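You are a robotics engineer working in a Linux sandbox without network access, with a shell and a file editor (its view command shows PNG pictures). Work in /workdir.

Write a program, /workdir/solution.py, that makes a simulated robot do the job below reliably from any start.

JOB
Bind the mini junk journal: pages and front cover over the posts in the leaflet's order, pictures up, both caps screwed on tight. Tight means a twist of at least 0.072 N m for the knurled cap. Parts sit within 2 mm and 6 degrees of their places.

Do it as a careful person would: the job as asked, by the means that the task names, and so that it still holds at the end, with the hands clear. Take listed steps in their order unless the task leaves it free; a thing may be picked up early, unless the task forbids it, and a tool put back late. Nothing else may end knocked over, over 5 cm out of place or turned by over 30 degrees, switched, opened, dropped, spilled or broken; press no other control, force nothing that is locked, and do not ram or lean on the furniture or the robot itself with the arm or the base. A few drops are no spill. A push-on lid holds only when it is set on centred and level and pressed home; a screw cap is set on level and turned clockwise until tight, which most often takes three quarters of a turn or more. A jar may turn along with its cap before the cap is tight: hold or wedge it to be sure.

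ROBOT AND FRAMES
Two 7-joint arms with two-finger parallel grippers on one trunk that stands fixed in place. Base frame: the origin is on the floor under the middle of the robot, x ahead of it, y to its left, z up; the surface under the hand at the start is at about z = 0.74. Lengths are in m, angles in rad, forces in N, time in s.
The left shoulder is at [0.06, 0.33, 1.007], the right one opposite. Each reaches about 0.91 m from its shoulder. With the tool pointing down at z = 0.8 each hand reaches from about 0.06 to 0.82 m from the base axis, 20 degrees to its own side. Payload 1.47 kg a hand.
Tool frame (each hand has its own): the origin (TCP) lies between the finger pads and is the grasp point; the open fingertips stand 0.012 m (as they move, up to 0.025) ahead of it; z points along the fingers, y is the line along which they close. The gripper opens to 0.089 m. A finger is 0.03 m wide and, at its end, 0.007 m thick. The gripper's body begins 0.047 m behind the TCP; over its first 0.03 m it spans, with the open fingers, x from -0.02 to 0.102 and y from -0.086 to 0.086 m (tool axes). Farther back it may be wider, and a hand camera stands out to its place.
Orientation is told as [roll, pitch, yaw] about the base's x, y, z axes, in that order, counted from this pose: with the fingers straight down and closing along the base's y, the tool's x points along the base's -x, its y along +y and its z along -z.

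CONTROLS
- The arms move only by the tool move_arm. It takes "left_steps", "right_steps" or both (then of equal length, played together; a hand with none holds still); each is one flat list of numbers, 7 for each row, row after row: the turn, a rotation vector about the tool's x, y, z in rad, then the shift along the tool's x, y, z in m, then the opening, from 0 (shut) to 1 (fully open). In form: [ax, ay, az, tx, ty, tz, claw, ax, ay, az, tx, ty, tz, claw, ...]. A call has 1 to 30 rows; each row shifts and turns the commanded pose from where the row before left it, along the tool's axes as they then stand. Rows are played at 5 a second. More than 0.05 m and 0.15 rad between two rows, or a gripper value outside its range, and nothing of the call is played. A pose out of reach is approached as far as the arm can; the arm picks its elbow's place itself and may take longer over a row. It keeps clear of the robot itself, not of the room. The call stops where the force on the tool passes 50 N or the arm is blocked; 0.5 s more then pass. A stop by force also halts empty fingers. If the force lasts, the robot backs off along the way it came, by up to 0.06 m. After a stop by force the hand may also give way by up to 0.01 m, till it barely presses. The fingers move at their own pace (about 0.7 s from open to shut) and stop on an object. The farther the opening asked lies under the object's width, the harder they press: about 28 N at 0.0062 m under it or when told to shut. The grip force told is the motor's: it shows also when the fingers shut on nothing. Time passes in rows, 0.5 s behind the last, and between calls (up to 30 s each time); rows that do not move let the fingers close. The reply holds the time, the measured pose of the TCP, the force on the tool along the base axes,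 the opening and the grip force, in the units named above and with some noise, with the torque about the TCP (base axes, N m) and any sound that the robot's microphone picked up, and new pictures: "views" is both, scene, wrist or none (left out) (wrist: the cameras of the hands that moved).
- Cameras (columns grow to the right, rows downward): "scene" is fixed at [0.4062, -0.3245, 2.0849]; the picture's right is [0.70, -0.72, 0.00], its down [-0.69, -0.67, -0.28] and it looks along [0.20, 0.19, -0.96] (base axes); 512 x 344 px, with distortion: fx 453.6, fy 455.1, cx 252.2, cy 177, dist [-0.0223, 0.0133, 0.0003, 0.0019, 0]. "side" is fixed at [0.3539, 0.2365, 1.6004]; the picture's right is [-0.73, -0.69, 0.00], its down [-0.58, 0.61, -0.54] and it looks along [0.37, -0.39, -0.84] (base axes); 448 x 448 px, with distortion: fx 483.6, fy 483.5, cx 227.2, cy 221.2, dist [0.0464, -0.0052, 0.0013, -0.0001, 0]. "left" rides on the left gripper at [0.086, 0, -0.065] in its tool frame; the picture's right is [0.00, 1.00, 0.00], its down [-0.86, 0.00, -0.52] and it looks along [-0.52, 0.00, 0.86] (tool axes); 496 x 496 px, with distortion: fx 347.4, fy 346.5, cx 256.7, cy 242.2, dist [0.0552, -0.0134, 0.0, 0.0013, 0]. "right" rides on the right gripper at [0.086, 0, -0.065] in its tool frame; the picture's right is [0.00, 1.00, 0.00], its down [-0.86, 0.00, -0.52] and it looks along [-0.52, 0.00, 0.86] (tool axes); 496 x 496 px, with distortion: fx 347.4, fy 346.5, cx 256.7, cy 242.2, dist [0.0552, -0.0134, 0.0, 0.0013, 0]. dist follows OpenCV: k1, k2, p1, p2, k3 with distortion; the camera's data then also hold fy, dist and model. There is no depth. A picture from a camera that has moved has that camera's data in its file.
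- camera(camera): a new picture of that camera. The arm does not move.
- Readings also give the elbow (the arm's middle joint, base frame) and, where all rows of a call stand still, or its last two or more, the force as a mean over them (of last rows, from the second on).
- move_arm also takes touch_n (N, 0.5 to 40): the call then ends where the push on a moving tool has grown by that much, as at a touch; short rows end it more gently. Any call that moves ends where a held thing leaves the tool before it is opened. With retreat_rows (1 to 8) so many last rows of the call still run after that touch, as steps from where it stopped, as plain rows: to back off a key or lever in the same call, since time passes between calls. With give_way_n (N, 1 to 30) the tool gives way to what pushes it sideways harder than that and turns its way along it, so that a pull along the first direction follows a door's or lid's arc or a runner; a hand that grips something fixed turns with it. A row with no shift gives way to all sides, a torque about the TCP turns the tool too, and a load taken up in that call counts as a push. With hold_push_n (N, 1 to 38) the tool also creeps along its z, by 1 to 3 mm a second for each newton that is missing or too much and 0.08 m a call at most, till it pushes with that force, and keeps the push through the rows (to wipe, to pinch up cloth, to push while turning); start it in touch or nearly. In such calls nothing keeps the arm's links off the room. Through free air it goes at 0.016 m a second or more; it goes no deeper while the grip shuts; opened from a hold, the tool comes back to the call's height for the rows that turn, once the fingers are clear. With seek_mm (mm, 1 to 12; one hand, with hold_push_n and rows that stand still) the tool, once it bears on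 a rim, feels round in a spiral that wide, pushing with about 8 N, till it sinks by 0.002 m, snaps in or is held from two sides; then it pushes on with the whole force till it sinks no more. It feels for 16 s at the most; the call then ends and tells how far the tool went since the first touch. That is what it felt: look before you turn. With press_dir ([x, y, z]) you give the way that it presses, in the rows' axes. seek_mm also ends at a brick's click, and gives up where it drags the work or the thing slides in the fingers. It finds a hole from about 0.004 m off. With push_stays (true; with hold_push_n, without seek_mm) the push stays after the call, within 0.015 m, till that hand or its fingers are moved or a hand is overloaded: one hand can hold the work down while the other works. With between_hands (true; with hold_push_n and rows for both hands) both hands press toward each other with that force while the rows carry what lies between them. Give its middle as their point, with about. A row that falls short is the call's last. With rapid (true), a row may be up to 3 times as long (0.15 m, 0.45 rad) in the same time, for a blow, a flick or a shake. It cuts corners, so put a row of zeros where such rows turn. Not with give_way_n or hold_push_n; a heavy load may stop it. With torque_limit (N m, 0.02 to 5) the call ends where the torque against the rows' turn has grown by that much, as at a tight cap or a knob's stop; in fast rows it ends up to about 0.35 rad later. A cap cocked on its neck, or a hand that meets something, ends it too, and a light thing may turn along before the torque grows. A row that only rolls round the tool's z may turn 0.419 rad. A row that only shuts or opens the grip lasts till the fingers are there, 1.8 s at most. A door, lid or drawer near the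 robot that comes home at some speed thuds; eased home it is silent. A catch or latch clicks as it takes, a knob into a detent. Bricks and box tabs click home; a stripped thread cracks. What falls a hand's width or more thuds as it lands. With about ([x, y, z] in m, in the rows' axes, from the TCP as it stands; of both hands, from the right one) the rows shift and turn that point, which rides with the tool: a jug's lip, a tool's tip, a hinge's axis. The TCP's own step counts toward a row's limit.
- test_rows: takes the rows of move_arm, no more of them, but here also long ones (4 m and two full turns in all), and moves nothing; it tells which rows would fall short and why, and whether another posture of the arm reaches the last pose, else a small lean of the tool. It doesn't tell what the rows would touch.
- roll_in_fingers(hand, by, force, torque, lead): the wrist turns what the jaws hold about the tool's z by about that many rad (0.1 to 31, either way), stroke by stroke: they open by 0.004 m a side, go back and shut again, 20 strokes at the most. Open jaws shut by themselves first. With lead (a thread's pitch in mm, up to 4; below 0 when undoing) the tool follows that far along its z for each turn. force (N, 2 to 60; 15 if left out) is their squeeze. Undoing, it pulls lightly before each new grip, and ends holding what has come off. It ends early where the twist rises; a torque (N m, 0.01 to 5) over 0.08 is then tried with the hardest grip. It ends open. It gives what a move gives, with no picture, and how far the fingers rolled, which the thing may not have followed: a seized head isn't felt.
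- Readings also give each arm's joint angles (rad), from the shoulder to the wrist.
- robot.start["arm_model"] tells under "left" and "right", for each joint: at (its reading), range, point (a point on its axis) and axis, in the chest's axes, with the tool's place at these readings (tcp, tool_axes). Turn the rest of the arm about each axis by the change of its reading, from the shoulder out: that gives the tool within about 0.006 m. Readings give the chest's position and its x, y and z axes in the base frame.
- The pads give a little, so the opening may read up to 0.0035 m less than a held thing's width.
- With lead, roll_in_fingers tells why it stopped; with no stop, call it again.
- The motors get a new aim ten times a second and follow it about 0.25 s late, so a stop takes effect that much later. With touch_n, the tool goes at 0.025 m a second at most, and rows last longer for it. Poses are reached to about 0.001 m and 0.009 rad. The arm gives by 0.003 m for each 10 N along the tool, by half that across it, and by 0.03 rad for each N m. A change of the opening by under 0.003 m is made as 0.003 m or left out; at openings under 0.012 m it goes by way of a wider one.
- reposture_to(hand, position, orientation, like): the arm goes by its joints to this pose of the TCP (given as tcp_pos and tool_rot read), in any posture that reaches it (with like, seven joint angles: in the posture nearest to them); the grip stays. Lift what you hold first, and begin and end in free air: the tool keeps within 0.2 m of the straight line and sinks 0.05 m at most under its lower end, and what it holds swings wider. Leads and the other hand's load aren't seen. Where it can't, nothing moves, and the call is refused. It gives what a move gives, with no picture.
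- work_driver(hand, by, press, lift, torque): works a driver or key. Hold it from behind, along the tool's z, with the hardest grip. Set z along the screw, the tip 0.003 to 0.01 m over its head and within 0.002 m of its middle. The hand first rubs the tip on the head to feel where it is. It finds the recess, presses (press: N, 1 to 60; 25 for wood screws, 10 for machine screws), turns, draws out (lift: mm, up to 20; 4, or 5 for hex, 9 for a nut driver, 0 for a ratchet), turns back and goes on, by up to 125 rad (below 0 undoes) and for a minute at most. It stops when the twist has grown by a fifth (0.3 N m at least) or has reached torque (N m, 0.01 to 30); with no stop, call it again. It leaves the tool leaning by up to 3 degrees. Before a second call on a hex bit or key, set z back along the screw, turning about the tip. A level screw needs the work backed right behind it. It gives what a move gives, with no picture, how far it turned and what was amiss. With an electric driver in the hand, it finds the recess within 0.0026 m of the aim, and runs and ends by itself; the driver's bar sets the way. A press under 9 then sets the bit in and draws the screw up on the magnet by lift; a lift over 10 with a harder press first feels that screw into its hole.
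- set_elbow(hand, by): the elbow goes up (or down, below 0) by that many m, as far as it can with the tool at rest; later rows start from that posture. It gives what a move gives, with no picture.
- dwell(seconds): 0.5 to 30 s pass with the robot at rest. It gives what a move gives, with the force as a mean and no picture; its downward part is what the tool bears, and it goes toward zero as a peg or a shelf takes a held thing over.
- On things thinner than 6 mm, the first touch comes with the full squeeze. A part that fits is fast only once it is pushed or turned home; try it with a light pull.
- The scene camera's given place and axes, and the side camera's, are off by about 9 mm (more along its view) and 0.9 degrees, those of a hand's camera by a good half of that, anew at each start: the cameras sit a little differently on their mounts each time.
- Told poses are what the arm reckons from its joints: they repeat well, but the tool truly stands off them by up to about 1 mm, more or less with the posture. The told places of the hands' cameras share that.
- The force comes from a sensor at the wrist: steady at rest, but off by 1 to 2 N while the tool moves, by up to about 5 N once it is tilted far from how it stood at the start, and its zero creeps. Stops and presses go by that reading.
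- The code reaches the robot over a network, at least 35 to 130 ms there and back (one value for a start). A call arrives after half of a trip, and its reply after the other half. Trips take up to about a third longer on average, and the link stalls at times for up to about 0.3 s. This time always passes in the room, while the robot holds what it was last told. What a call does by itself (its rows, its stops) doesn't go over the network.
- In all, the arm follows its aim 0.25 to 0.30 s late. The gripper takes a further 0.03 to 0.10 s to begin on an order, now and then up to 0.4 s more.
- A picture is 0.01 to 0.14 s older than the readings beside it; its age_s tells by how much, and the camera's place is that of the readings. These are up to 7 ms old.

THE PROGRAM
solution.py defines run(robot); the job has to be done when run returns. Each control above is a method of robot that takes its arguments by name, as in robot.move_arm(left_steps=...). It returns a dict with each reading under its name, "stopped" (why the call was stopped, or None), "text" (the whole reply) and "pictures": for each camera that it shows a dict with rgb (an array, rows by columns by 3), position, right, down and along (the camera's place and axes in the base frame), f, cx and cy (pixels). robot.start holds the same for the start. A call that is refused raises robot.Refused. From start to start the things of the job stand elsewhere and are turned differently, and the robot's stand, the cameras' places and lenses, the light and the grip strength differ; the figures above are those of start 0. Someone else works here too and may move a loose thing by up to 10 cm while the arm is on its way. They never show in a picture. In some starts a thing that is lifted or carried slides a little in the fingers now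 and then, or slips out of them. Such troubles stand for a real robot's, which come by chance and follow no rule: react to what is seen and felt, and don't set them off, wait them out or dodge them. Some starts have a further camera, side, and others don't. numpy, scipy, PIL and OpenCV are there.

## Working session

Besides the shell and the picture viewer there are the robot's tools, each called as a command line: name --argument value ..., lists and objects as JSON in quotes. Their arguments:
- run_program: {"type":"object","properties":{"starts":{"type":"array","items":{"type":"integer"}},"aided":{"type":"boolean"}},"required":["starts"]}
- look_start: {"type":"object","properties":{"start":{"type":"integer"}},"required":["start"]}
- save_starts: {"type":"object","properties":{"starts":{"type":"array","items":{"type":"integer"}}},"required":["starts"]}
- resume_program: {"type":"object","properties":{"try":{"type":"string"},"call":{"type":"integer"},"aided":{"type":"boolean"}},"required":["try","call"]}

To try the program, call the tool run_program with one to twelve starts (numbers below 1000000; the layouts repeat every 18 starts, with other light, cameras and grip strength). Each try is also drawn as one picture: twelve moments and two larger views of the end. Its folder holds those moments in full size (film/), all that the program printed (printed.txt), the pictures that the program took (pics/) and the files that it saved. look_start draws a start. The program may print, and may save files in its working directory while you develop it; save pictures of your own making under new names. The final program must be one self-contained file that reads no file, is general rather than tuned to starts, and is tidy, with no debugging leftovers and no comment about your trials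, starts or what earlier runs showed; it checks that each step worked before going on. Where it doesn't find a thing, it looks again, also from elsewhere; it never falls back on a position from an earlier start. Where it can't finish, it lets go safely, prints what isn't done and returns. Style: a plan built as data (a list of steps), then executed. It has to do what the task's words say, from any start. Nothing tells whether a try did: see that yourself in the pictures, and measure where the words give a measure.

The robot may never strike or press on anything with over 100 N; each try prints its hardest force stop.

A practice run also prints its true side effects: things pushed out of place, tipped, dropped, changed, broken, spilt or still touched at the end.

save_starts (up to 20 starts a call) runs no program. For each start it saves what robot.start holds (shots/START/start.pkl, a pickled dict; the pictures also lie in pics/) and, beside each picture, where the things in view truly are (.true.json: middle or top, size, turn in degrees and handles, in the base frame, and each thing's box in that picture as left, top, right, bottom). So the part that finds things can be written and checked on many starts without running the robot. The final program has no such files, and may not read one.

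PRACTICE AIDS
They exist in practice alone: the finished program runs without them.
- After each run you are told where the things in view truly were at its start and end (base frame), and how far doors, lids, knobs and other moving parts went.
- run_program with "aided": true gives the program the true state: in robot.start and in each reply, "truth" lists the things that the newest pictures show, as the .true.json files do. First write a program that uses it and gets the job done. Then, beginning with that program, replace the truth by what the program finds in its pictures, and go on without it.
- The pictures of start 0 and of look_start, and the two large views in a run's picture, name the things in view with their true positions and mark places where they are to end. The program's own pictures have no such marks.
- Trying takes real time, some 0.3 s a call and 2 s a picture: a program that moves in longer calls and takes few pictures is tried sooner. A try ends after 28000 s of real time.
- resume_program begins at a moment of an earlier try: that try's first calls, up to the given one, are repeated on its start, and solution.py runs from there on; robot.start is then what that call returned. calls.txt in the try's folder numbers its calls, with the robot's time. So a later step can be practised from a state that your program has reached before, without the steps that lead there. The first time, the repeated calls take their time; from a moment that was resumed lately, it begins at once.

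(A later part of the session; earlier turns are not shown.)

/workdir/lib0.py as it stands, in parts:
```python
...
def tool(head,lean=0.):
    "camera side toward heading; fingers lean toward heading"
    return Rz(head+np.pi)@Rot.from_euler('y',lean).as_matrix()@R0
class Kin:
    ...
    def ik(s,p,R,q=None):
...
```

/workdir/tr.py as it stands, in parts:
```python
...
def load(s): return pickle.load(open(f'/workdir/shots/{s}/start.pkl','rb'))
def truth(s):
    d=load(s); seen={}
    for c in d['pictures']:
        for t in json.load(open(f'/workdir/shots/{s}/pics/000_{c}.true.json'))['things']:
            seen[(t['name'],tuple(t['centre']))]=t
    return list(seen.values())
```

```bash
cd /workdir && cat src/b_vision.py
```

```text
# ---------------------------------------------------------------- pictures

class View:
    """A picture of a hand camera.  `mount` corrects the told place of the camera."""

    def __init__(self, picture, mount):
        self.rgb = np.asarray(picture["rgb"], np.float32)
        u, _, v = np.linalg.svd(np.array([picture[k] for k in ("right", "down", "along")]).T)
        self.told = frame(u @ v, picture["position"])
        self.mount = mount
        self.focal = np.array([picture["f"], picture.get("fy", picture["f"])])
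        self.centre = np.array([picture["cx"], picture["cy"]])
        self.lens = np.array(picture.get("dist", np.zeros(5)), float)
        balanced = (cv2.GaussianBlur(self.rgb, (0, 0), 0.9) + 1) / self._white()
        logs = np.log(balanced)
        self.chroma = np.dstack([logs[..., 0] - logs[..., 1], logs[..., 2] - logs[..., 1]])
        self.saturation = np.linalg.norm(self.chroma, axis=2)
        self.brightness = balanced.max(axis=2)
        self.clear = self._not_fingers()

    def _white(self):
        pixels = self.rgb[::4, ::4].reshape(-1, 3) + 1
        tint = np.log(pixels) - np.log(pixels).mean(axis=1, keepdims=True)
        level = pixels.mean(axis=1)
        grey = (np.abs(tint).max(axis=1) < 0.14) & (level > 70)
        if grey.sum() < 100:
            return np.full(3, 180.0, np.float32)
        return np.exp(np.median(tint[grey], axis=0)) * np.percentile(level[grey], 75)

    def _not_fingers(self):
        dark = ((self.brightness < 0.33) & (self.saturation < 0.25)) | (self.brightness < 0.13)
        dark = cv2.morphologyEx(dark.astype(np.uint8), cv2.MORPH_OPEN, np.ones((5, 5)))
        _, labels = cv2.connectedComponents(dark)
        fingers = np.isin(labels, labels[-1][labels[-1] > 0]).astype(np.uint8)
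        clear = 1 - cv2.dilate(fingers, np.ones((9, 9)))
        clear[:3], clear[-3:], clear[:, :3], clear[:, -3:] = 0, 0, 0, 0
        return clear.astype(np.float32)

    @property
    def pose(self):
        return self.told @ self.mount

    @property
    def eye(self):
        return self.pose[:3, 3]

    def project(self, points, mount=None):
        pose = self.pose if mount is None else self.told @ mount
        local = (points - pose[:3, 3]) @ pose[:3, :3]
        depth = np.maximum(local[..., 2], 1e-3)
        x, y = np.clip(local[..., 0] / depth, -1.5, 1.5), np.clip(local[..., 1] / depth, -1.5, 1.5)
        k1, k2, p1, p2, k3 = self.lens
        r = x * x + y * y
        gain = 1 + r * (k1 + r * (k2 + r * k3))
        bent = np.stack([x * gain + 2 * p1 * x * y + p2 * (r + 2 * x * x),
                         y * gain + 2 * p2 * x * y + p1 * (r + 2 * y * y)], axis=-1)
        return bent * self.focal + self.centre

    def ray(self, pixel):
        bent = ((np.asarray(pixel, float) - self.centre) / self.focal).reshape(1, 1, 2)
        ray = self.pose[:3, :3] @ np.r_[cv2.undistortPoints(bent, np.eye(3), self.lens).ravel(), 1]
        return ray / np.linalg.norm(ray)

    def likeness(self, colour):
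        """How much each pixel looks like the colour, 0 to 1."""
        if colour == "table":
            return ramp(self.saturation, 0.2, 0.12) * ramp(self.brightness, 0.35, 0.45)
        a, b = COLOURS[colour]
        off = np.abs(wrap(np.arctan2(self.chroma[..., 1], self.chroma[..., 0]) - np.arctan2(b, a)))
        slack = {"brown": 0.14, "maroon": 0.2, "pink": 0.22, "yellow": 0.2, "brass": 0.25}
        slack = slack.get(colour, 0.35)
        like = ramp(off, 1.4 * slack, 0.6 * slack)
        like *= ramp(self.saturation / np.hypot(a, b), 0.35, 0.55)
        if colour == "brown":
            like *= ramp(self.brightness, 0.85, 0.7)
        return like.astype(np.float32)

    def sample(self, image, points):
        return lookup(image, self.project(points))


def ramp(values, zero, one):
    return np.clip((values - zero) / (one - zero), 0.0, 1.0)


def lookup(image, pixels, how=cv2.INTER_LINEAR):
    grid = pixels.astype(np.float32)
    if grid.ndim == 2:
        return cv2.remap(image, grid[None], None, how)[0]
    return cv2.remap(image, grid, None, how)


def plane_grid(centre, radius, step):
    """A level square of points; rows run along x and columns along y."""
    span = np.arange(-round(radius / step), round(radius / step) + 1) * step
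    x, y = np.meshgrid(span, span, indexing="ij")
    return np.dstack([x + centre[0], y + centre[1], np.full_like(x, centre[2])])


# ---------------------------------------------------------------- finding things roughly

def search_sheet(view, sheet, centre, radius, allowed=None):
    """Best match of the sheet's coloured rectangle on the level of `centre`: (score, pose)."""
    step = 0.002
    grid = plane_grid(centre, radius + 0.06, step)
    clear = view.sample(view.clear, grid)
    own = view.sample(view.likeness(sheet.colour), grid) * clear
    band = view.sample(view.likeness("maroon"), grid) * clear * (sheet.colour == "brown")
    inside = np.hypot(*(grid[..., :2] - centre[:2]).transpose(2, 0, 1)) <= radius
    if allowed is not None:
        inside &= allowed(grid)
    inside &= cv2.blur(own, (21, 21)) > 0.15
    if not inside.any():
        return 0.0, None
    rows, cols = np.nonzero(inside)
    window = np.s_[max(rows.min() - 33, 0):rows.max() + 34, max(cols.min() - 33, 0):cols.max() + 34]
    grid, clear, own, band, inside = (a[window] for a in (grid, clear, own, band, inside))

    def share(image, mask):
        kernel = mask.astype(np.float32) / mask.sum()
        seen = cv2.filter2D(clear, -1, kernel, borderType=cv2.BORDER_CONSTANT)
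        return cv2.filter2D(image, -1, kernel, borderType=cv2.BORDER_CONSTANT) / np.maximum(seen, 0.7)

    patch = plane_grid((0, 0, 0), 0.066, step)
    is_back = sheet.name == "back cover"
    best = (0.0, None)
    for yaw in np.arange(0, 2 * np.pi if is_back else np.pi, np.pi / 30):
        x, y, _ = (patch @ turn(UP * yaw)).transpose(2, 0, 1)
        out = np.maximum(np.abs(x) - sheet.width / 2, np.abs(y) - sheet.length / 2)
        if is_back:
            score = (0.6 * share(own, (out < 0) & (x > BAND_EDGE)) - 0.3
                     + 0.7 * share(band, (out < 0) & (x < BAND_EDGE)))
        else:
            score = share(own - band, out < 0)
        score = (score - 0.7 * share(own + band, (out > 0.001) & (out < 0.009))) * inside
        index = np.unravel_index(np.argmax(score), score.shape)
        if score[index] > best[0]:
            best = (float(score[index]), flat_pose(*grid[index], yaw))
    return best


def search_caps(view, centre, radius):
    """Places on the level of `centre` where a brass thing of a cap's size is seen."""
    step = 0.001
    grid = plane_grid(centre, radius + 0.02, step)
    clear = view.sample(view.clear, grid)
    brass = view.sample(view.likeness("brass"), grid) * clear > 0.5
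    brass = cv2.morphologyEx(brass.astype(np.uint8), cv2.MORPH_CLOSE, np.ones((3, 3)))
    brass = cv2.morphologyEx(brass, cv2.MORPH_OPEN, np.ones((3, 3)))
    count, labels, stats, _ = cv2.connectedComponentsWithStats(brass)
    found = []
    for label in range(1, count):
        if 70 < stats[label, cv2.CC_STAT_AREA] < 420:
            cells = np.argwhere(labels == label)
            short, long = sorted(cv2.minAreaRect(cells.astype(np.float32))[1])
            place = grid[labels == label].mean(axis=0)
            if short > 8 and long < 30 and gap(place, centre) < radius:
                found.append(place)
    return sorted(found, key=lambda place: gap(place, centre))


# ---------------------------------------------------------------- fitting shapes to edges

def sheet_edges(sheet, eye):
    """Points of the outline as seen from `eye` (the sheet's frame), with outward normals."""
    points, normals = [], []
    for nx, ny, count in ((1, 0, 26), (-1, 0, 26), (0, 1, 16), (0, -1, 16)):
        normal = np.array([nx, ny, 0.0])
        middle = normal * (sheet.width / 2, sheet.length / 2, 0)
        if (eye - middle) @ normal > 0:
            middle[2] = -sheet.thickness
        along = np.array([ny * sheet.width, nx * sheet.length, 0])
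        points.append(middle + np.linspace(-0.46, 0.46, count)[:, None] * along)
        normals.append(np.tile(normal, (count, 1)))
    normals = np.vstack(normals)
    return np.vstack(points), np.cross(UP, normals), normals


def hole_edges():
    normals = np.vstack([ring(14)] * 2)
    points = np.repeat(np.c_[HOLES, [0, 0]], 14, axis=0) + HOLE_RADIUS * normals
    return points, np.cross(UP, normals), -normals


def round_edges(profile, base, eye, with_foot=True):
    """The silhouette of an upright turned part, as points, tangents and outward normals."""
    rims = np.vstack([base + radius * ring(48) + UP * height for radius, height in profile])
    look = (base - eye) / np.linalg.norm(base - eye)
    across = np.linalg.svd(look[None])[2][1:]
    rays = rims - eye
    seen = (rays @ across.T) / (rays @ look)[:, None]
    hull = cv2.convexHull((seen * 1e3).astype(np.float32), returnPoints=False).ravel()
    points, tangents = [], []
    for i, j in zip(hull, np.roll(hull, -1)):
        if with_foot or max(i, j) >= 48:
            side = rims[j] - rims[i]
            count = max(1, round(np.linalg.norm(side) / 0.0008))
            points += [rims[i] + side * (k + 0.5) / count for k in range(count)]
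            tangents += [side / np.linalg.norm(side)] * count
    points, tangents = np.array(points), np.array(tangents)
    normals = np.cross(tangents, look)
    normals *= np.sign(np.sum(normals * (points - points.mean(axis=0)), axis=1))[:, None]
    return points, tangents, normals


def joined(*edge_sets):
    return tuple(np.vstack(parts) for parts in zip(*edge_sets))


@dataclass
class Edges:
    """Model points (in a thing's frame) matched with edges of one picture."""
    view: View
    points: np.ndarray
    pixels: np.ndarray
    normals: np.ndarray
    found: np.ndarray
    visible: np.ndarray

    def misses(self, pose, mount=None):
        pixels = self.view.project(apply(pose, self.points), mount)
        return np.sum((pixels - self.pixels) * self.normals, axis=1)

    def support(self, pose, within=0.8):
        """The share of the visible outline that lies on an edge."""
        hits = self.found & (np.abs(self.misses(pose)) < within)
        return hits.sum() / max(self.visible.sum(), len(hits) / 2)


def match_edges(view, model, pose, reach, mask=None):
    """Looks across the outline for the strongest edge within `reach` pixels; with `mask`,
    for the place where that mask ends."""
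    points, tangents, outward = model(apply(np.linalg.inv(pose), view.eye))
    pixels = view.project(apply(pose, points))
    along = view.project(apply(pose, points + 1e-4 * tangents)) - pixels
    along /= np.maximum(np.linalg.norm(along, axis=1, keepdims=True), 1e-9)
    normals = along[:, ::-1] * (1, -1)
    away = view.project(apply(pose, points + 1e-4 * outward)) - pixels
    normals *= np.where(np.sum(normals * away, axis=1) < 0, -1, 1)[:, None]
    steps = np.arange(-reach - 2, reach + 2.01, 0.5)
    lines = pixels[:, None] + steps[None, :, None] * normals[:, None]
    image = view.rgb if mask is None else mask
    profiles = sum(lookup(image, lines + k * along[:, None], cv2.INTER_CUBIC) for k in (-1, 0, 1)) / 3
    if mask is None:
        strength = np.linalg.norm(gaussian_filter1d(profiles, 1.5, axis=1, order=1), axis=2)
    else:
        strength = -100 * gaussian_filter1d(profiles, 3, axis=1, order=1)
    peak = 4 + np.argmax(strength[:, 4:-4], axis=1)
    before, top, after = (strength[np.arange(len(peak)), peak + k] for k in (-1, 0, 1))
    offset = steps[peak] + np.clip(0.25 * (before - after) / np.minimum(before - 2 * top + after, -1e-6), -1, 1)
    edge = pixels + offset[:, None] * normals
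    visible = lookup(view.clear, pixels) > 0.9
    found = visible & (top >= np.maximum(before, after)) & (top > (1.0 if mask is None else 3.0))
    return Edges(view, points, edge, normals, found & (lookup(view.clear, edge) > 0.9), visible)


def solve_pose(edges, pose, prior, slack, scale):
    """The pose that fits the edges best, held to `prior` as loosely as `slack` (six values)."""
    slack = np.asarray(slack)
    offset = np.linalg.inv(prior) @ pose
    x = np.r_[offset[:3, 3], turn_vector(offset[:3, :3])]
    for _ in range(6):
        misses = edges.misses(prior @ nudge(x))
        slopes = np.array([edges.misses(prior @ nudge(x + d)) - misses for d in np.eye(6) * 1e-6]).T / 1e-6
        weights = edges.found / (1 + (misses / scale) ** 2) / scale ** 2
        matrix = slopes.T @ (slopes * weights[:, None]) + np.diag(slack ** -2.0)
        x -= np.linalg.solve(matrix, slopes.T @ (weights * misses) + x / slack ** 2)
    return prior @ nudge(x)


def fit(view, model, pose, slack, reaches, mask=None):
    """Fits a model from coarse to fine: (pose, edges)."""
    prior = pose
    for reach in reaches:
        edges = match_edges(view, model, pose, reach, mask)
        pose = solve_pose(edges, pose, prior, slack, max(0.35, reach / 5))
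    return pose, edges


LYING = (0.02, 0.02, 0.02, 0.002, 0.002, 0.2)       # level, at any height
ON_LEVEL = (0.02, 0.02, 1e-5, 1e-4, 1e-4, 0.2)      # level, at a known height
LOOSE = (0.02, 0.02, 0.02, 0.15, 0.15, 0.2)         # may also be tilted


def sheet_model(sheet):
    def model(eye):
        outline = sheet_edges(sheet, eye)
        return outline if sheet.name == "back cover" else joined(outline, hole_edges())
    return model


def sheet_mask(view, sheet):
    mask = view.likeness(sheet.colour)
    return np.maximum(mask, view.likeness("maroon")) if sheet.name == "back cover" else mask


def hole_contrast(view, pose):
    """How plainly the holes (or posts) show at their places."""
    contrast = 0.0
    for hole in np.c_[HOLES, [0, 0]]:
        inner, outer = (np.log(view.sample(view.rgb, apply(pose, hole + r * ring(16))) + 10)
                        for r in (0.0018, 0.0045))
        contrast += np.linalg.norm(inner - np.median(outer, axis=0), axis=1).mean()
        contrast -= np.linalg.norm(outer - np.median(outer, axis=0), axis=1).mean()
    return contrast


def fit_sheet(view, sheet, pose, slack, either_way=True):
    """Refines a rough pose of a sheet by its outline and holes: (pose, edges)."""
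    pose, _ = fit(view, lambda eye: sheet_edges(sheet, eye), pose, slack, (20, 12, 6, 4),
                  sheet_mask(view, sheet))
    pose, _ = fit(view, lambda eye: sheet_edges(sheet, eye), pose, slack, (3, 2))
    other_way = pose @ flat_pose(0, 0, 0, np.pi)
    if either_way and sheet.name != "back cover" and hole_contrast(view, other_way) > hole_contrast(view, pose):
        pose = other_way
    return fit(view, sheet_model(sheet), pose, slack, (2, 1.5))


def solve_mount(matches, pose, mount):
    """The camera's mount and a lying sheet's pose that explain several views of it."""
    def misses(x):
        new_pose, new_mount = pose @ flat_pose(*x[6:]), mount @ nudge(x[:6])
        return np.concatenate([m.misses(new_pose, new_mount)[m.found] for m in matches] + [x[:6] / 0.02])
    x = least_squares(misses, np.zeros(10), loss="soft_l1", f_scale=0.3, x_scale=1e-3).x
    return pose @ flat_pose(*x[6:]), mount @ nudge(x[:6])
```

```bash
cd /workdir && cat lib0.py common.py && cat t4.py && cat tr.py && cat m.py
```

```text
import numpy as np, cv2, pickle, time
from scipy.spatial.transform import Rotation as Rot
R0=np.diag([-1.,1.,-1.])
def rpy2R(rpy): return Rot.from_euler('xyz',rpy).as_matrix()@R0
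def R2rpy(R): return Rot.from_matrix(R@R0).as_euler('xyz')
def Rz(a): return Rot.from_euler('z',a).as_matrix()
def tool(head,lean=0.):
    "camera side toward heading; fingers lean toward heading"
    return Rz(head+np.pi)@Rot.from_euler('y',lean).as_matrix()@R0
class Kin:
    def __init__(s,st,side):
        m=st['arm_model'][side]; C=np.array(st['chest axes']).T; c=np.array(st['chest position'])
        s.at=np.array(m['at']); s.rng=np.array(m['range']); s.pt=np.array(m['point'])@C.T+c
        s.ax=np.array(m['axis'])@C.T; s.ax/=np.linalg.norm(s.ax,axis=1)[:,None]
        s.tcp=C@np.array(m['tcp'])+c; s.R=rpy2R(st[side+'_tool_rot']); s.S=s.pt[0]; s.sg=np.sign(s.ax[0,2])
    def fk(s,q):
        R=np.eye(3);t=np.zeros(3);A=[];P=[]
        for i in range(7):
            A.append(R@s.ax[i]);P.append(R@s.pt[i]+t)
            Ri=cv2.Rodrigues(s.ax[i]*(q[i]-s.at[i]))[0]
            t=R@(s.pt[i]-Ri@s.pt[i])+t;R=R@Ri
        p=R@s.tcp+t;A=np.array(A);P=np.array(P)
        return p,R@s.R,np.vstack([np.cross(A,p-P).T,A.T]),P
    def ik(s,p,R,q=None):
        if q is None:
            az=np.arctan2(p[1]-s.S[1],p[0]-s.S[0]); h=np.arctan2(R[1,0]+R[1,2]*0,R[0,0])
            q=np.array([s.sg*az,0.3,0,1.5,0,1.2,s.sg*((az-h+np.pi)%(2*np.pi)-np.pi)])
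        q=np.array(q,float)
        for it in range(100):
            pc,Rc,J,_=s.fk(q)
            e=np.r_[p-pc,0.3*Rot.from_matrix(R@Rc.T).as_rotvec()];J[3:]*=0.3
            Ji=J.T@np.linalg.inv(J@J.T+1e-4*np.eye(6))
            g=np.zeros(7);g[2]=-0.3*q[2]*(it<60);
            dq=Ji@e+(np.eye(7)-Ji@J)@g
            q=np.clip(q+dq*min(1,0.3/np.abs(dq).max()),s.rng[:,0]+.03,s.rng[:,1]-.03)
        return q,np.linalg.norm(e)
class Arm:
    def __init__(s,robot,side,st):
        s.r=robot; s.side=side; s.st=st; s.claw=1.0; s.ap=s.p; s.aR=s.R; s.n=1; s.kin=Kin(st,side) if 'arm_model' in st else None
    @property
    def p(s): return np.array(s.st[s.side+'_tcp_pos'])
    @property
    def R(s): return rpy2R(s.st[s.side+'_tool_rot'])
    def rows(s,p,R,claw,step=0.04,ang=0.14):
        p0=s.ap; Rs=s.aR
        rv=Rot.from_matrix(Rs.T@R).as_rotvec()
        n=max(1,int(np.ceil(max(np.linalg.norm(p-p0)/step,np.linalg.norm(rv)/ang))))
        out=[]; Rc=Rs
        for i in range(n):
            d=Rc.T@((p-p0)/n)
            out.append(list(rv/n)+list(d)+[claw])
            Rc=Rc@Rot.from_rotvec(rv/n).as_matrix()
        return out
    def play(s,rows,**kw):
        while rows:
            ch,rows=rows[:30],rows[30:]
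            k=dict(kw)
            if rows: k.pop('views',None)
            s.st=s.r.move_arm(**{s.side+'_steps':[float(v) for r in ch for v in r]},**k)
            ex={k:v for k,v in s.st.items() if not k.startswith(('left_','right_','chest','time','text','pictures','truth','stopped',s.side+' joints allow'))}
            if ex: print('   EX',ex)
            if s.st['stopped']:
                print('   STOP',s.st['stopped'][:75]); break
        return s.st
    def go(s,p=None,R=None,claw=None,step=0.04,ang=0.14,still=0,**kw):
        p=s.ap if p is None else np.array(p,float); R=s.aR if R is None else R
        s.claw=claw=s.claw if claw is None else claw
        s.tp=p;s.tR=R
        s.play(s.rows(p,R,claw,step,ang)+[[0]*6+[claw]]*still,**kw)
        if s.st['stopped'] or 'hold_push_n' in kw or np.linalg.norm(s.p-p)>0.003: s.ap=s.p;s.aR=s.R;s.n=1
        else:
            s.n+=1;k=max(1/s.n,0.15);s.ap=p+k*(s.p-p);s.aR=Rot.from_rotvec(k*Rot.from_matrix(s.R@R.T).as_rotvec()).as_matrix()@R
        return s.st
    def repost(s,p,R):
        q,e=s.kin.ik(np.array(p),R); s.tp=np.array(p);s.tR=R
        pass
        s.st=s.r.reposture_to(hand=s.side,position=[float(v) for v in p],orientation=[float(v) for v in R2rpy(R)],like=[float(v) for v in q]); s.ap=s.tp;s.aR=R;s.n=5
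    def rep(s,tag=''):
        st=s.st;a=s.side
        print(tag,'t',st['time'],'p',st[a+'_tcp_pos'],'err',np.round(1e3*(s.p-s.tp),1),np.round(1e3*Rot.from_matrix(s.R@s.tR.T).as_rotvec()),'F',st[a+'_force'],'M',st[a+'_moment'],'w',st[a+'_grip_width'],st[a+'_grasp_force'])
def thing(st,name,near=None):
    c=[t for t in st['truth'] if t['name']==name]
    if near is not None: c.sort(key=lambda t:np.linalg.norm(np.array(t['centre'][:2])-near[:2]))
    return c[0]
LOG=[]
def keep(st,tag=''):
    LOG.append((tag,st)); pickle.dump(LOG,open('log.pkl','wb'))
def look(arm,c,head,d,lean=0.545,tag=''):
    R=tool(head,lean)
    cam=np.array(c)-R@np.array([-0.52,0,0.854])*d
    p=cam-R@np.array([0.086,0,-0.065])
    r=arm.go(p,R,views='wrist',still=2); arm.rep(tag); keep(r,tag)
    return r
def tip(w): return 0.0248-0.055+np.sqrt(0.055**2-((w-0.019)/2)**2)
def pose(xy,z,head,lean,w):
    "lowest finger corner at height z, over xy"
    R=tool(head,lean)
    low=R@np.array([-0.015 if lean>0.01 else 0,0,tip(w)])
    return np.array([xy[0],xy[1],z])-low,R
exec(open('src/a_head.py').read()+open('src/b_vision.py').read())
import glob,pickle,time
from tr import truth
def sheets():
    S={c:Sheet(c+' page',c,.0544,.094,.002) for c in PAGE_COLOURS}
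    S['front']=Sheet('front cover','brown',.056,.096,.003);S['back']=Sheet('back cover','brown',.056,.096,.003);return S
if __name__=='__main__':
  S=sheets()
  for d in sorted(glob.glob('runs/008_*')):
    s=int(d.split('start')[1]);L=pickle.load(open(d+'/log.pkl','rb'));TT={t['name'].split()[0]:t for t in truth(s)}
    V=[View(list(L[i][1]['pictures'].values())[0],np.eye(4)) for i in (1,2)];t0=time.time();o=[]
    for k,sh in S.items():
        r=[search_sheet(v,sh,np.array([.7,v.eye[1],.743 if k=='back' else .76]),.33) for v in V]
        i=int(r[1][0]>r[0][0]);sc,p=r[i];p,e=fit_sheet(V[i],sh,p,ON_LEVEL)
        o.append('%s %.2f/%.2f %2d %3d %.1f'%(k[:2],sc,r[1-i][0],1e3*gap(p[:3,3],TT[k]['centre']),np.degrees(wrap(yaw_of(p)-np.radians(TT[k]['yaw']))),e.support(p)))
    print(s,'|'.join(o),[len(search_caps(v,np.array([.7,v.eye[1],.747]),.35)) for v in V],round(time.time()-t0,1))
import pickle,json,numpy as np,os
def load(s): return pickle.load(open(f'/workdir/shots/{s}/start.pkl','rb'))
def truth(s):
    d=load(s); seen={}
    for c in d['pictures']:
        for t in json.load(open(f'/workdir/shots/{s}/pics/000_{c}.true.json'))['things']:
            seen[(t['name'],tuple(t['centre']))]=t
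    return list(seen.values())
import sys,cv2,numpy as np
out=sys.argv[1]; cols=int(sys.argv[2]); sc=float(sys.argv[3]); fs=sys.argv[4:]
ims=[]
for f in fs:
    im=cv2.imread(f); im=cv2.resize(im,None,fx=sc,fy=sc,interpolation=cv2.INTER_CUBIC if sc>1 else cv2.INTER_AREA)
    cv2.putText(im,f.split('/')[-1][:-4],(3,14),0,0.5,(0,255,255),1); ims.append(im)
h=max(i.shape[0] for i in ims); w=max(i.shape[1] for i in ims)
ims=[cv2.copyMakeBorder(i,0,h-i.shape[0],0,w-i.shape[1],0) for i in ims]
while len(ims)%cols: ims.append(np.zeros_like(ims[0]))
cv2.imwrite(out,np.vstack([np.hstack(ims[i:i+cols]) for i in range(0,len(ims),cols)]))
```

```bash
cd /workdir && ls runs runs/008_start1 runs/008_start1/pics start0/pics && python3 m.py v/a.png 3 0.9 runs/008_start1/pics/00[0-9]_*.png | head; cat body.py
```

```text
runs:
002_start0
004_start0
005_start0
006_start0
007_start0
008_start1
008_start13
008_start14
008_start17
008_start18
008_start2
008_start3
008_start4
008_start5
008_start6
008_start7
008_start8

runs/008_start1:
calls.txt
film
film.png
log.pkl
pics
printed.txt
solution.py

runs/008_start1/pics:
000_left.json
000_left.png
000_right.json
000_right.png
000_scene.json
000_scene.png
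000_side.json
000_side.png
002_right.json
002_right.png
005_left.json
005_left.png
007_right.json
007_right.png
010_right.json
010_right.png
011_right.json
011_right.png
013_right.json
013_right.png
014_right.json
014_right.png
015_right.json
015_right.png
017_right.json
017_right.png
018_right.json
018_right.png
020_right.json
020_right.png
021_right.json
021_right.png
022_right.json
022_right.png
024_right.json
024_right.png
025_right.json
025_right.png
029_left.json
029_left.png
030_left.json
030_left.png
031_left.json
031_left.png
033_left.json
033_left.png
034_left.json
034_left.png
035_left.json
035_left.png
037_left.json
037_left.png
038_left.json
038_left.png
039_left.json
039_left.png
041_left.json
041_left.png
042_left.json
042_left.png

start0/pics:
000_left.json
000_left.png
000_right.json
000_right.png
000_scene.json
000_scene.png
000_side.json
000_side.png
def campose(c,head,d,lean,off=(0,0)):
    R=tool(head,lean); cam=np.array(c)-R@np.array([-0.52,0,0.854])*d+Rz(head)@[off[0],off[1],0]
    return cam-R@np.array([0.086,0,-0.065]),R
def snap(arm,tag,*a,**k):
    p,R=campose(*a,**k); r=arm.go(p,R,views='wrist',still=2); LOG.append((tag,r))
def stretch(arm,p,R):
    d=p-0.247*R[:,2]-arm.kin.S; dz=d@R[:,2]; return np.hypot(np.linalg.norm(d-dz*R[:,2])-0.076,dz)
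def run(robot):
    T=st=robot.start; LOG.append(('start',st))
    A=Arm(robot,'right',st); B=Arm(robot,'left',st)
    for arm,y in ((A,-0.36),(B,0.06)):
        R=tool(0,0.62);p=np.array([0.55,y,1.17])-R@[0.086,0,-0.065]
        arm.repost(p,R); LOG.append(('over',arm.go(views='wrist',still=1)))
    TT={'truth':[t for _,s in LOG for t in s['truth']]}
    B.go([0.42,0.3,1.05])
    R=tool(0,1.15);LOG.append(('leaflet',A.go(np.array([0.6,-0.15,1.2])-R@[0.086,0,-0.065],R,views='wrist',still=2)))
    for arm,n in ((A,'purple journal page'),(B,'pink journal page')):
        t=thing(TT,n);c=np.array(t['centre']);h=np.radians(t['yaw']+90)
        p,R=campose(c,h,0.25,0.545);arm.repost(p,R)
        for hh,d,l,off in [(0,.25,.545,(0,0)),(0,.15,.545,(0,0)),(0,.16,.545,(-.05,.045)),(0,.16,.545,(-.05,-.045)),(.8,.16,.4,(0,0)),(-.8,.16,.4,(0,0)),(0,.16,.15,(0,0)),(0,.17,.9,(0,0))]:
            snap(arm,'cal '+n,c,h+hh,d,l,off)
        for t in [thing(TT,k) for k in (['blue journal page','green journal page','back cover'] if arm is A else ['front cover','yellow journal page'])]+[thing(TT,'knurled cap',np.array([.8,-.5 if arm is A else .3]))]:
            c=np.array(t['centre']);h=np.radians(t['yaw']+90) if t['name'][:4] not in('back','knur') else np.arctan2(*(c-arm.kin.S)[1::-1])
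            if stretch(arm,*campose(c,h,0.17,0.545))<0.64: snap(arm,t['name'],c,h,0.17,0.545)
        arm.go([0.42,arm.kin.S[1],1.0],tool(0,0.3))
    pickle.dump(LOG,open('log.pkl','wb'))
```

View /workdir/start0/pics/000_side.png

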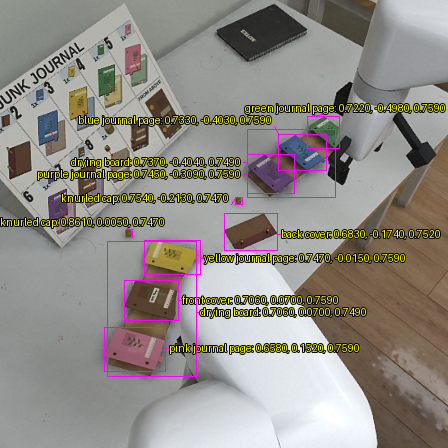

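View /workdir/v/a.png

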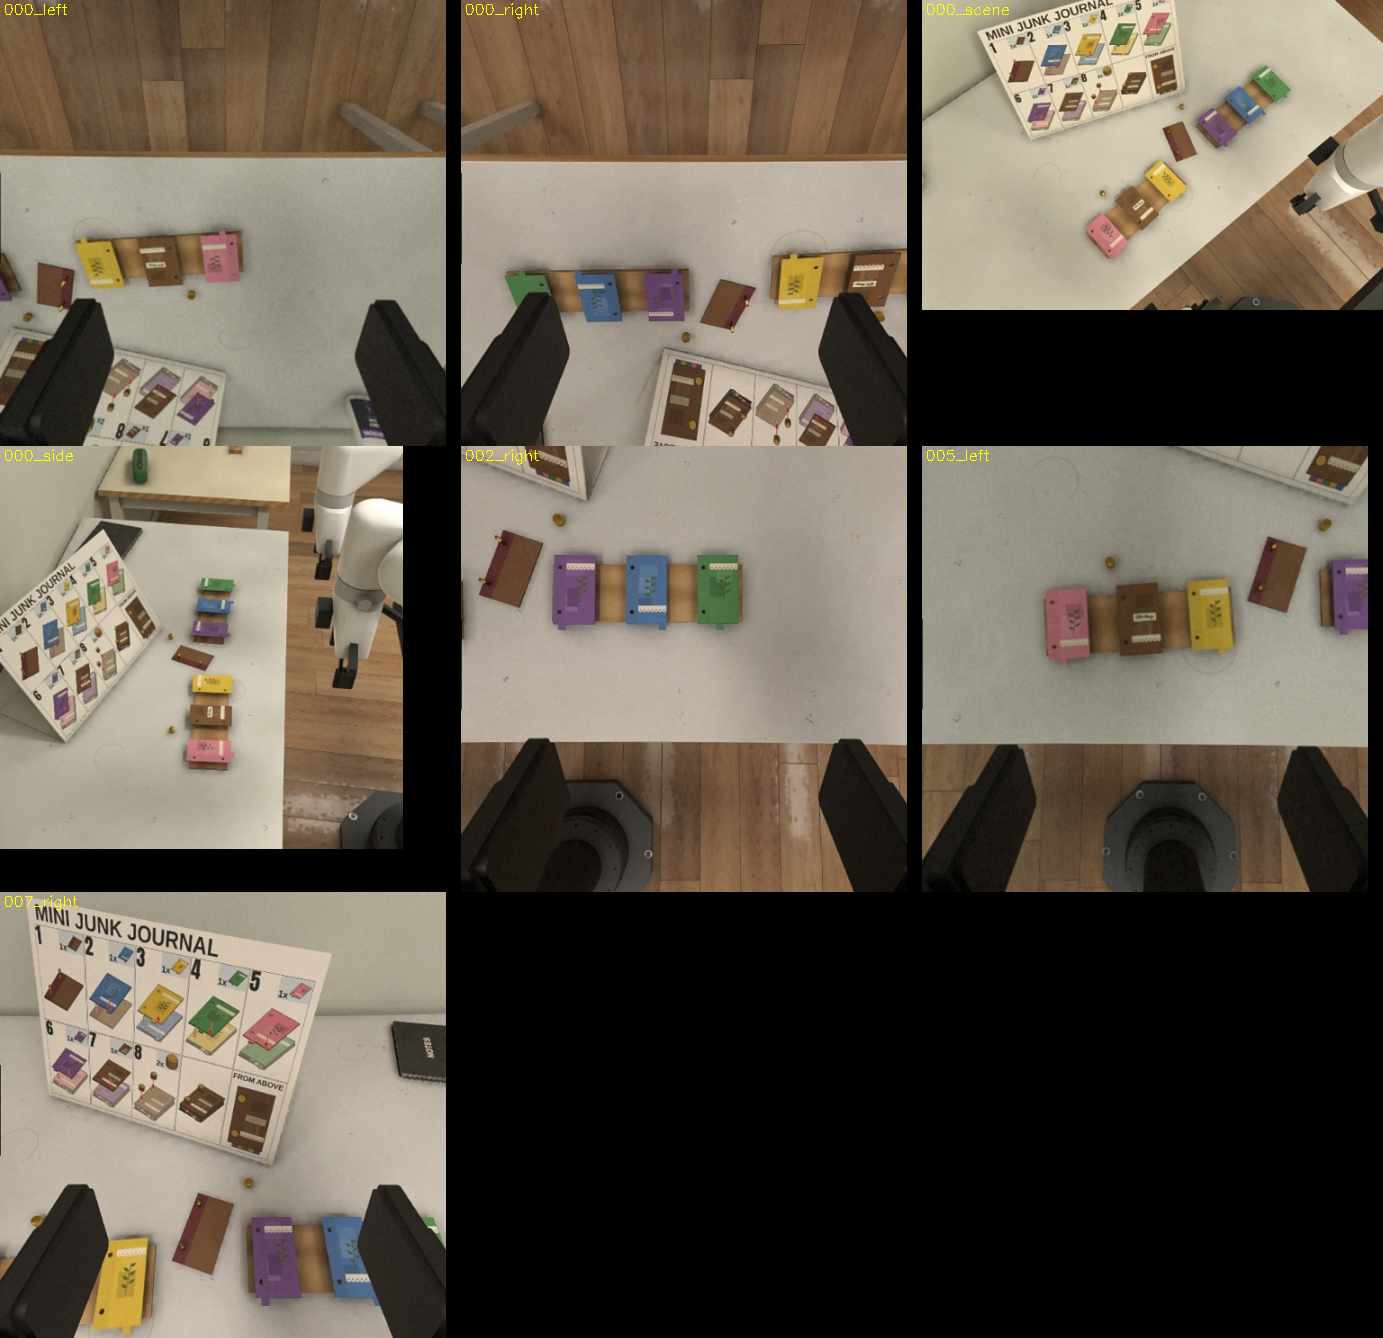

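```bash
cd /workdir && cat > t5.py <<'E'
from lib0 import *
from tr import *
st=load(0);np.set_printoptions(precision=2,suppress=True,linewidth=150)
for s in('left','right'):
    K=Kin(st,s);print(s,K.rng.tolist(),K.sg,K.S)
K=Kin(st,'right')
for r in (.5,.55,.6,.65,.7,.75,.8):
    o=[]
    for l in (0,.2,.35,.5,.65,.8):
        for dh in (0,.5):
            q,e=K.ik(np.array([.06+r,-.33,.78]),tool(dh,l));o.append('%5.2f/%5.2f'%(q[5],q[4]) if e<.002 else '     -     ')
    print(r,' '.join(o))
for s in range(18):
    T=truth(s);o=[]
    for t in T:
        if t['name'] in('drying board','back cover','knurled cap'):o.append('%s(%.3f,%.3f,%d)'%(t['name'][0],*t['centre'][:2],t['yaw']))
    print(s,' '.join(sorted(o)))
E
python3 t5.py; python3 m.py v/a.png 6 0.5 $(for i in $(seq 0 17); do echo shots/$i/pics/000_scene.png; done)
```

```text
left [[-3.05433, 3.05433], [-2.02458, 2.05949], [-3.05433, 3.05433], [-0.05236, 3.15905], [-3.05433, 3.05433], [-1.65806, 3.10669], [-3.05433, 3.05433]] -1.0 [0.06 0.33 1.01]
right [[-3.05433, 3.05433], [-2.02458, 2.05949], [-3.05433, 3.05433], [-0.05236, 3.15905], [-3.05433, 3.05433], [-1.65806, 3.10669], [-3.05433, 3.05433]] 1.0 [ 0.06 -0.33  1.01]
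0.5  0.63/-0.00  0.63/-0.00  0.31/-0.00  0.37/ 0.27  0.05/-0.00  0.23/ 0.75 -0.22/ 0.00  0.22/ 1.38 -0.50/ 0.00  0.31/ 1.84 -0.78/ 0.00  0.47/ 2.09
0.55  0.71/-0.00  0.71/-0.00  0.39/-0.00  0.44/ 0.23  0.13/-0.00  0.29/ 0.61 -0.13/ 0.00  0.24/ 1.20 -0.40/ 0.00  0.30/ 1.70 -0.67/ 0.00  0.43/ 2.01
0.6  0.81/-0.00  0.81/-0.00  0.48/-0.00  0.53/ 0.20  0.22/-0.00  0.36/ 0.50 -0.04/-0.00  0.27/ 1.01 -0.30/ 0.00  0.29/ 1.53 -0.57/ 0.00  0.40/ 1.90
0.65  0.94/-0.00  0.94/-0.00  0.58/-0.00  0.63/ 0.17  0.32/-0.00  0.44/ 0.41  0.06/-0.00  0.32/ 0.82 -0.20/ 0.00  0.30/ 1.34 -0.46/ 0.00  0.38/ 1.75
0.7  1.13/-0.00  1.13/-0.00  0.71/-0.00  0.77/ 0.14  0.44/-0.00  0.55/ 0.34  0.17/-0.00  0.39/ 0.66 -0.09/-0.00  0.33/ 1.13 -0.34/ 0.00  0.37/ 1.58
0.75      -           -       0.91/-0.00  0.98/ 0.12  0.59/-0.00  0.70/ 0.27  0.30/-0.00  0.50/ 0.53  0.04/-0.00  0.39/ 0.92 -0.21/ 0.00  0.38/ 1.36
0.8      -           -           -           -       0.86/-0.00      -       0.48/-0.00  0.68/ 0.41  0.19/-0.00  0.50/ 0.71 -0.06/-0.00  0.42/ 1.11
0 b(0.683,-0.174,-20) d(0.706,0.070,-62) d(0.737,-0.404,-97) k(0.754,-0.213,-10) k(0.861,0.005,-170)
1 b(0.716,-0.111,-108) d(0.648,0.081,-86) d(0.683,-0.298,-89) k(0.730,0.123,-156) k(0.783,-0.175,176)
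2 b(0.687,-0.065,-111) d(0.553,0.007,-89) d(0.638,-0.295,-112) k(0.678,0.097,-24) k(0.750,-0.224,81)
3 b(0.721,-0.204,-80) d(0.601,-0.017,-69) d(0.654,-0.434,-106) k(0.717,-0.074,175) k(0.807,-0.273,175)
4 b(0.728,-0.260,-100) d(0.662,-0.067,-67) d(0.677,-0.459,-86) k(0.776,-0.058,171) k(0.794,-0.362,159)
5 b(0.742,-0.214,-132) d(0.600,-0.125,-91) d(0.709,-0.474,-74) k(0.808,-0.305,125) k(0.844,-0.136,-8)
6 b(0.636,-0.070,-22) d(0.648,-0.306,-88) d(0.687,0.148,-103) k(0.823,0.017,92) k(0.848,-0.138,-156)
7 b(0.712,-0.059,135) d(0.643,-0.283,-66) d(0.700,0.149,-84) k(0.809,-0.153,44) k(0.822,0.080,-145)
8 b(0.737,-0.204,-175) d(0.621,-0.434,-56) d(0.655,0.007,-79) k(0.760,-0.115,171) k(0.779,-0.383,141)
9 b(0.714,-0.121,-117) d(0.619,0.104,-90) d(0.654,-0.368,-122) k(0.793,-0.225,-58) k(0.804,-0.079,-173)
10 b(0.751,-0.153,-88) d(0.639,0.116,-118) k(0.742,-0.083,159) k(0.782,-0.297,-50)
11 b(0.723,-0.074,-132) d(0.653,-0.284,-72) d(0.660,0.172,-87) k(0.762,-0.224,157) k(0.765,0.075,157)
12 b(0.653,-0.075,81) d(0.626,-0.366,-66) d(0.646,0.129,-64) k(0.747,-0.074,-123) k(0.758,-0.231,-56)
13 b(0.749,-0.214,25) d(0.605,-0.393,-92) d(0.645,0.047,-113) k(0.659,-0.184,-177) k(0.730,-0.394,-164)
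14 b(0.721,-0.060,-97) d(0.578,0.170,-105) d(0.621,-0.253,-63) k(0.761,0.066,-160) k(0.765,-0.254,9)
15 b(0.705,-0.191,-113) d(0.642,-0.392,-72) d(0.666,0.047,-88) k(0.787,-0.020,-158) k(0.817,-0.247,-115)
16 b(0.697,-0.096,-88) d(0.639,0.151,-76) d(0.721,-0.304,-91) k(0.806,-0.168,-102) k(0.819,0.052,-157)
17 b(0.729,-0.228,-83) d(0.670,0.029,-94) d(0.731,-0.466,-100) k(0.827,-0.390,156) k(0.859,-0.071,-176)
```

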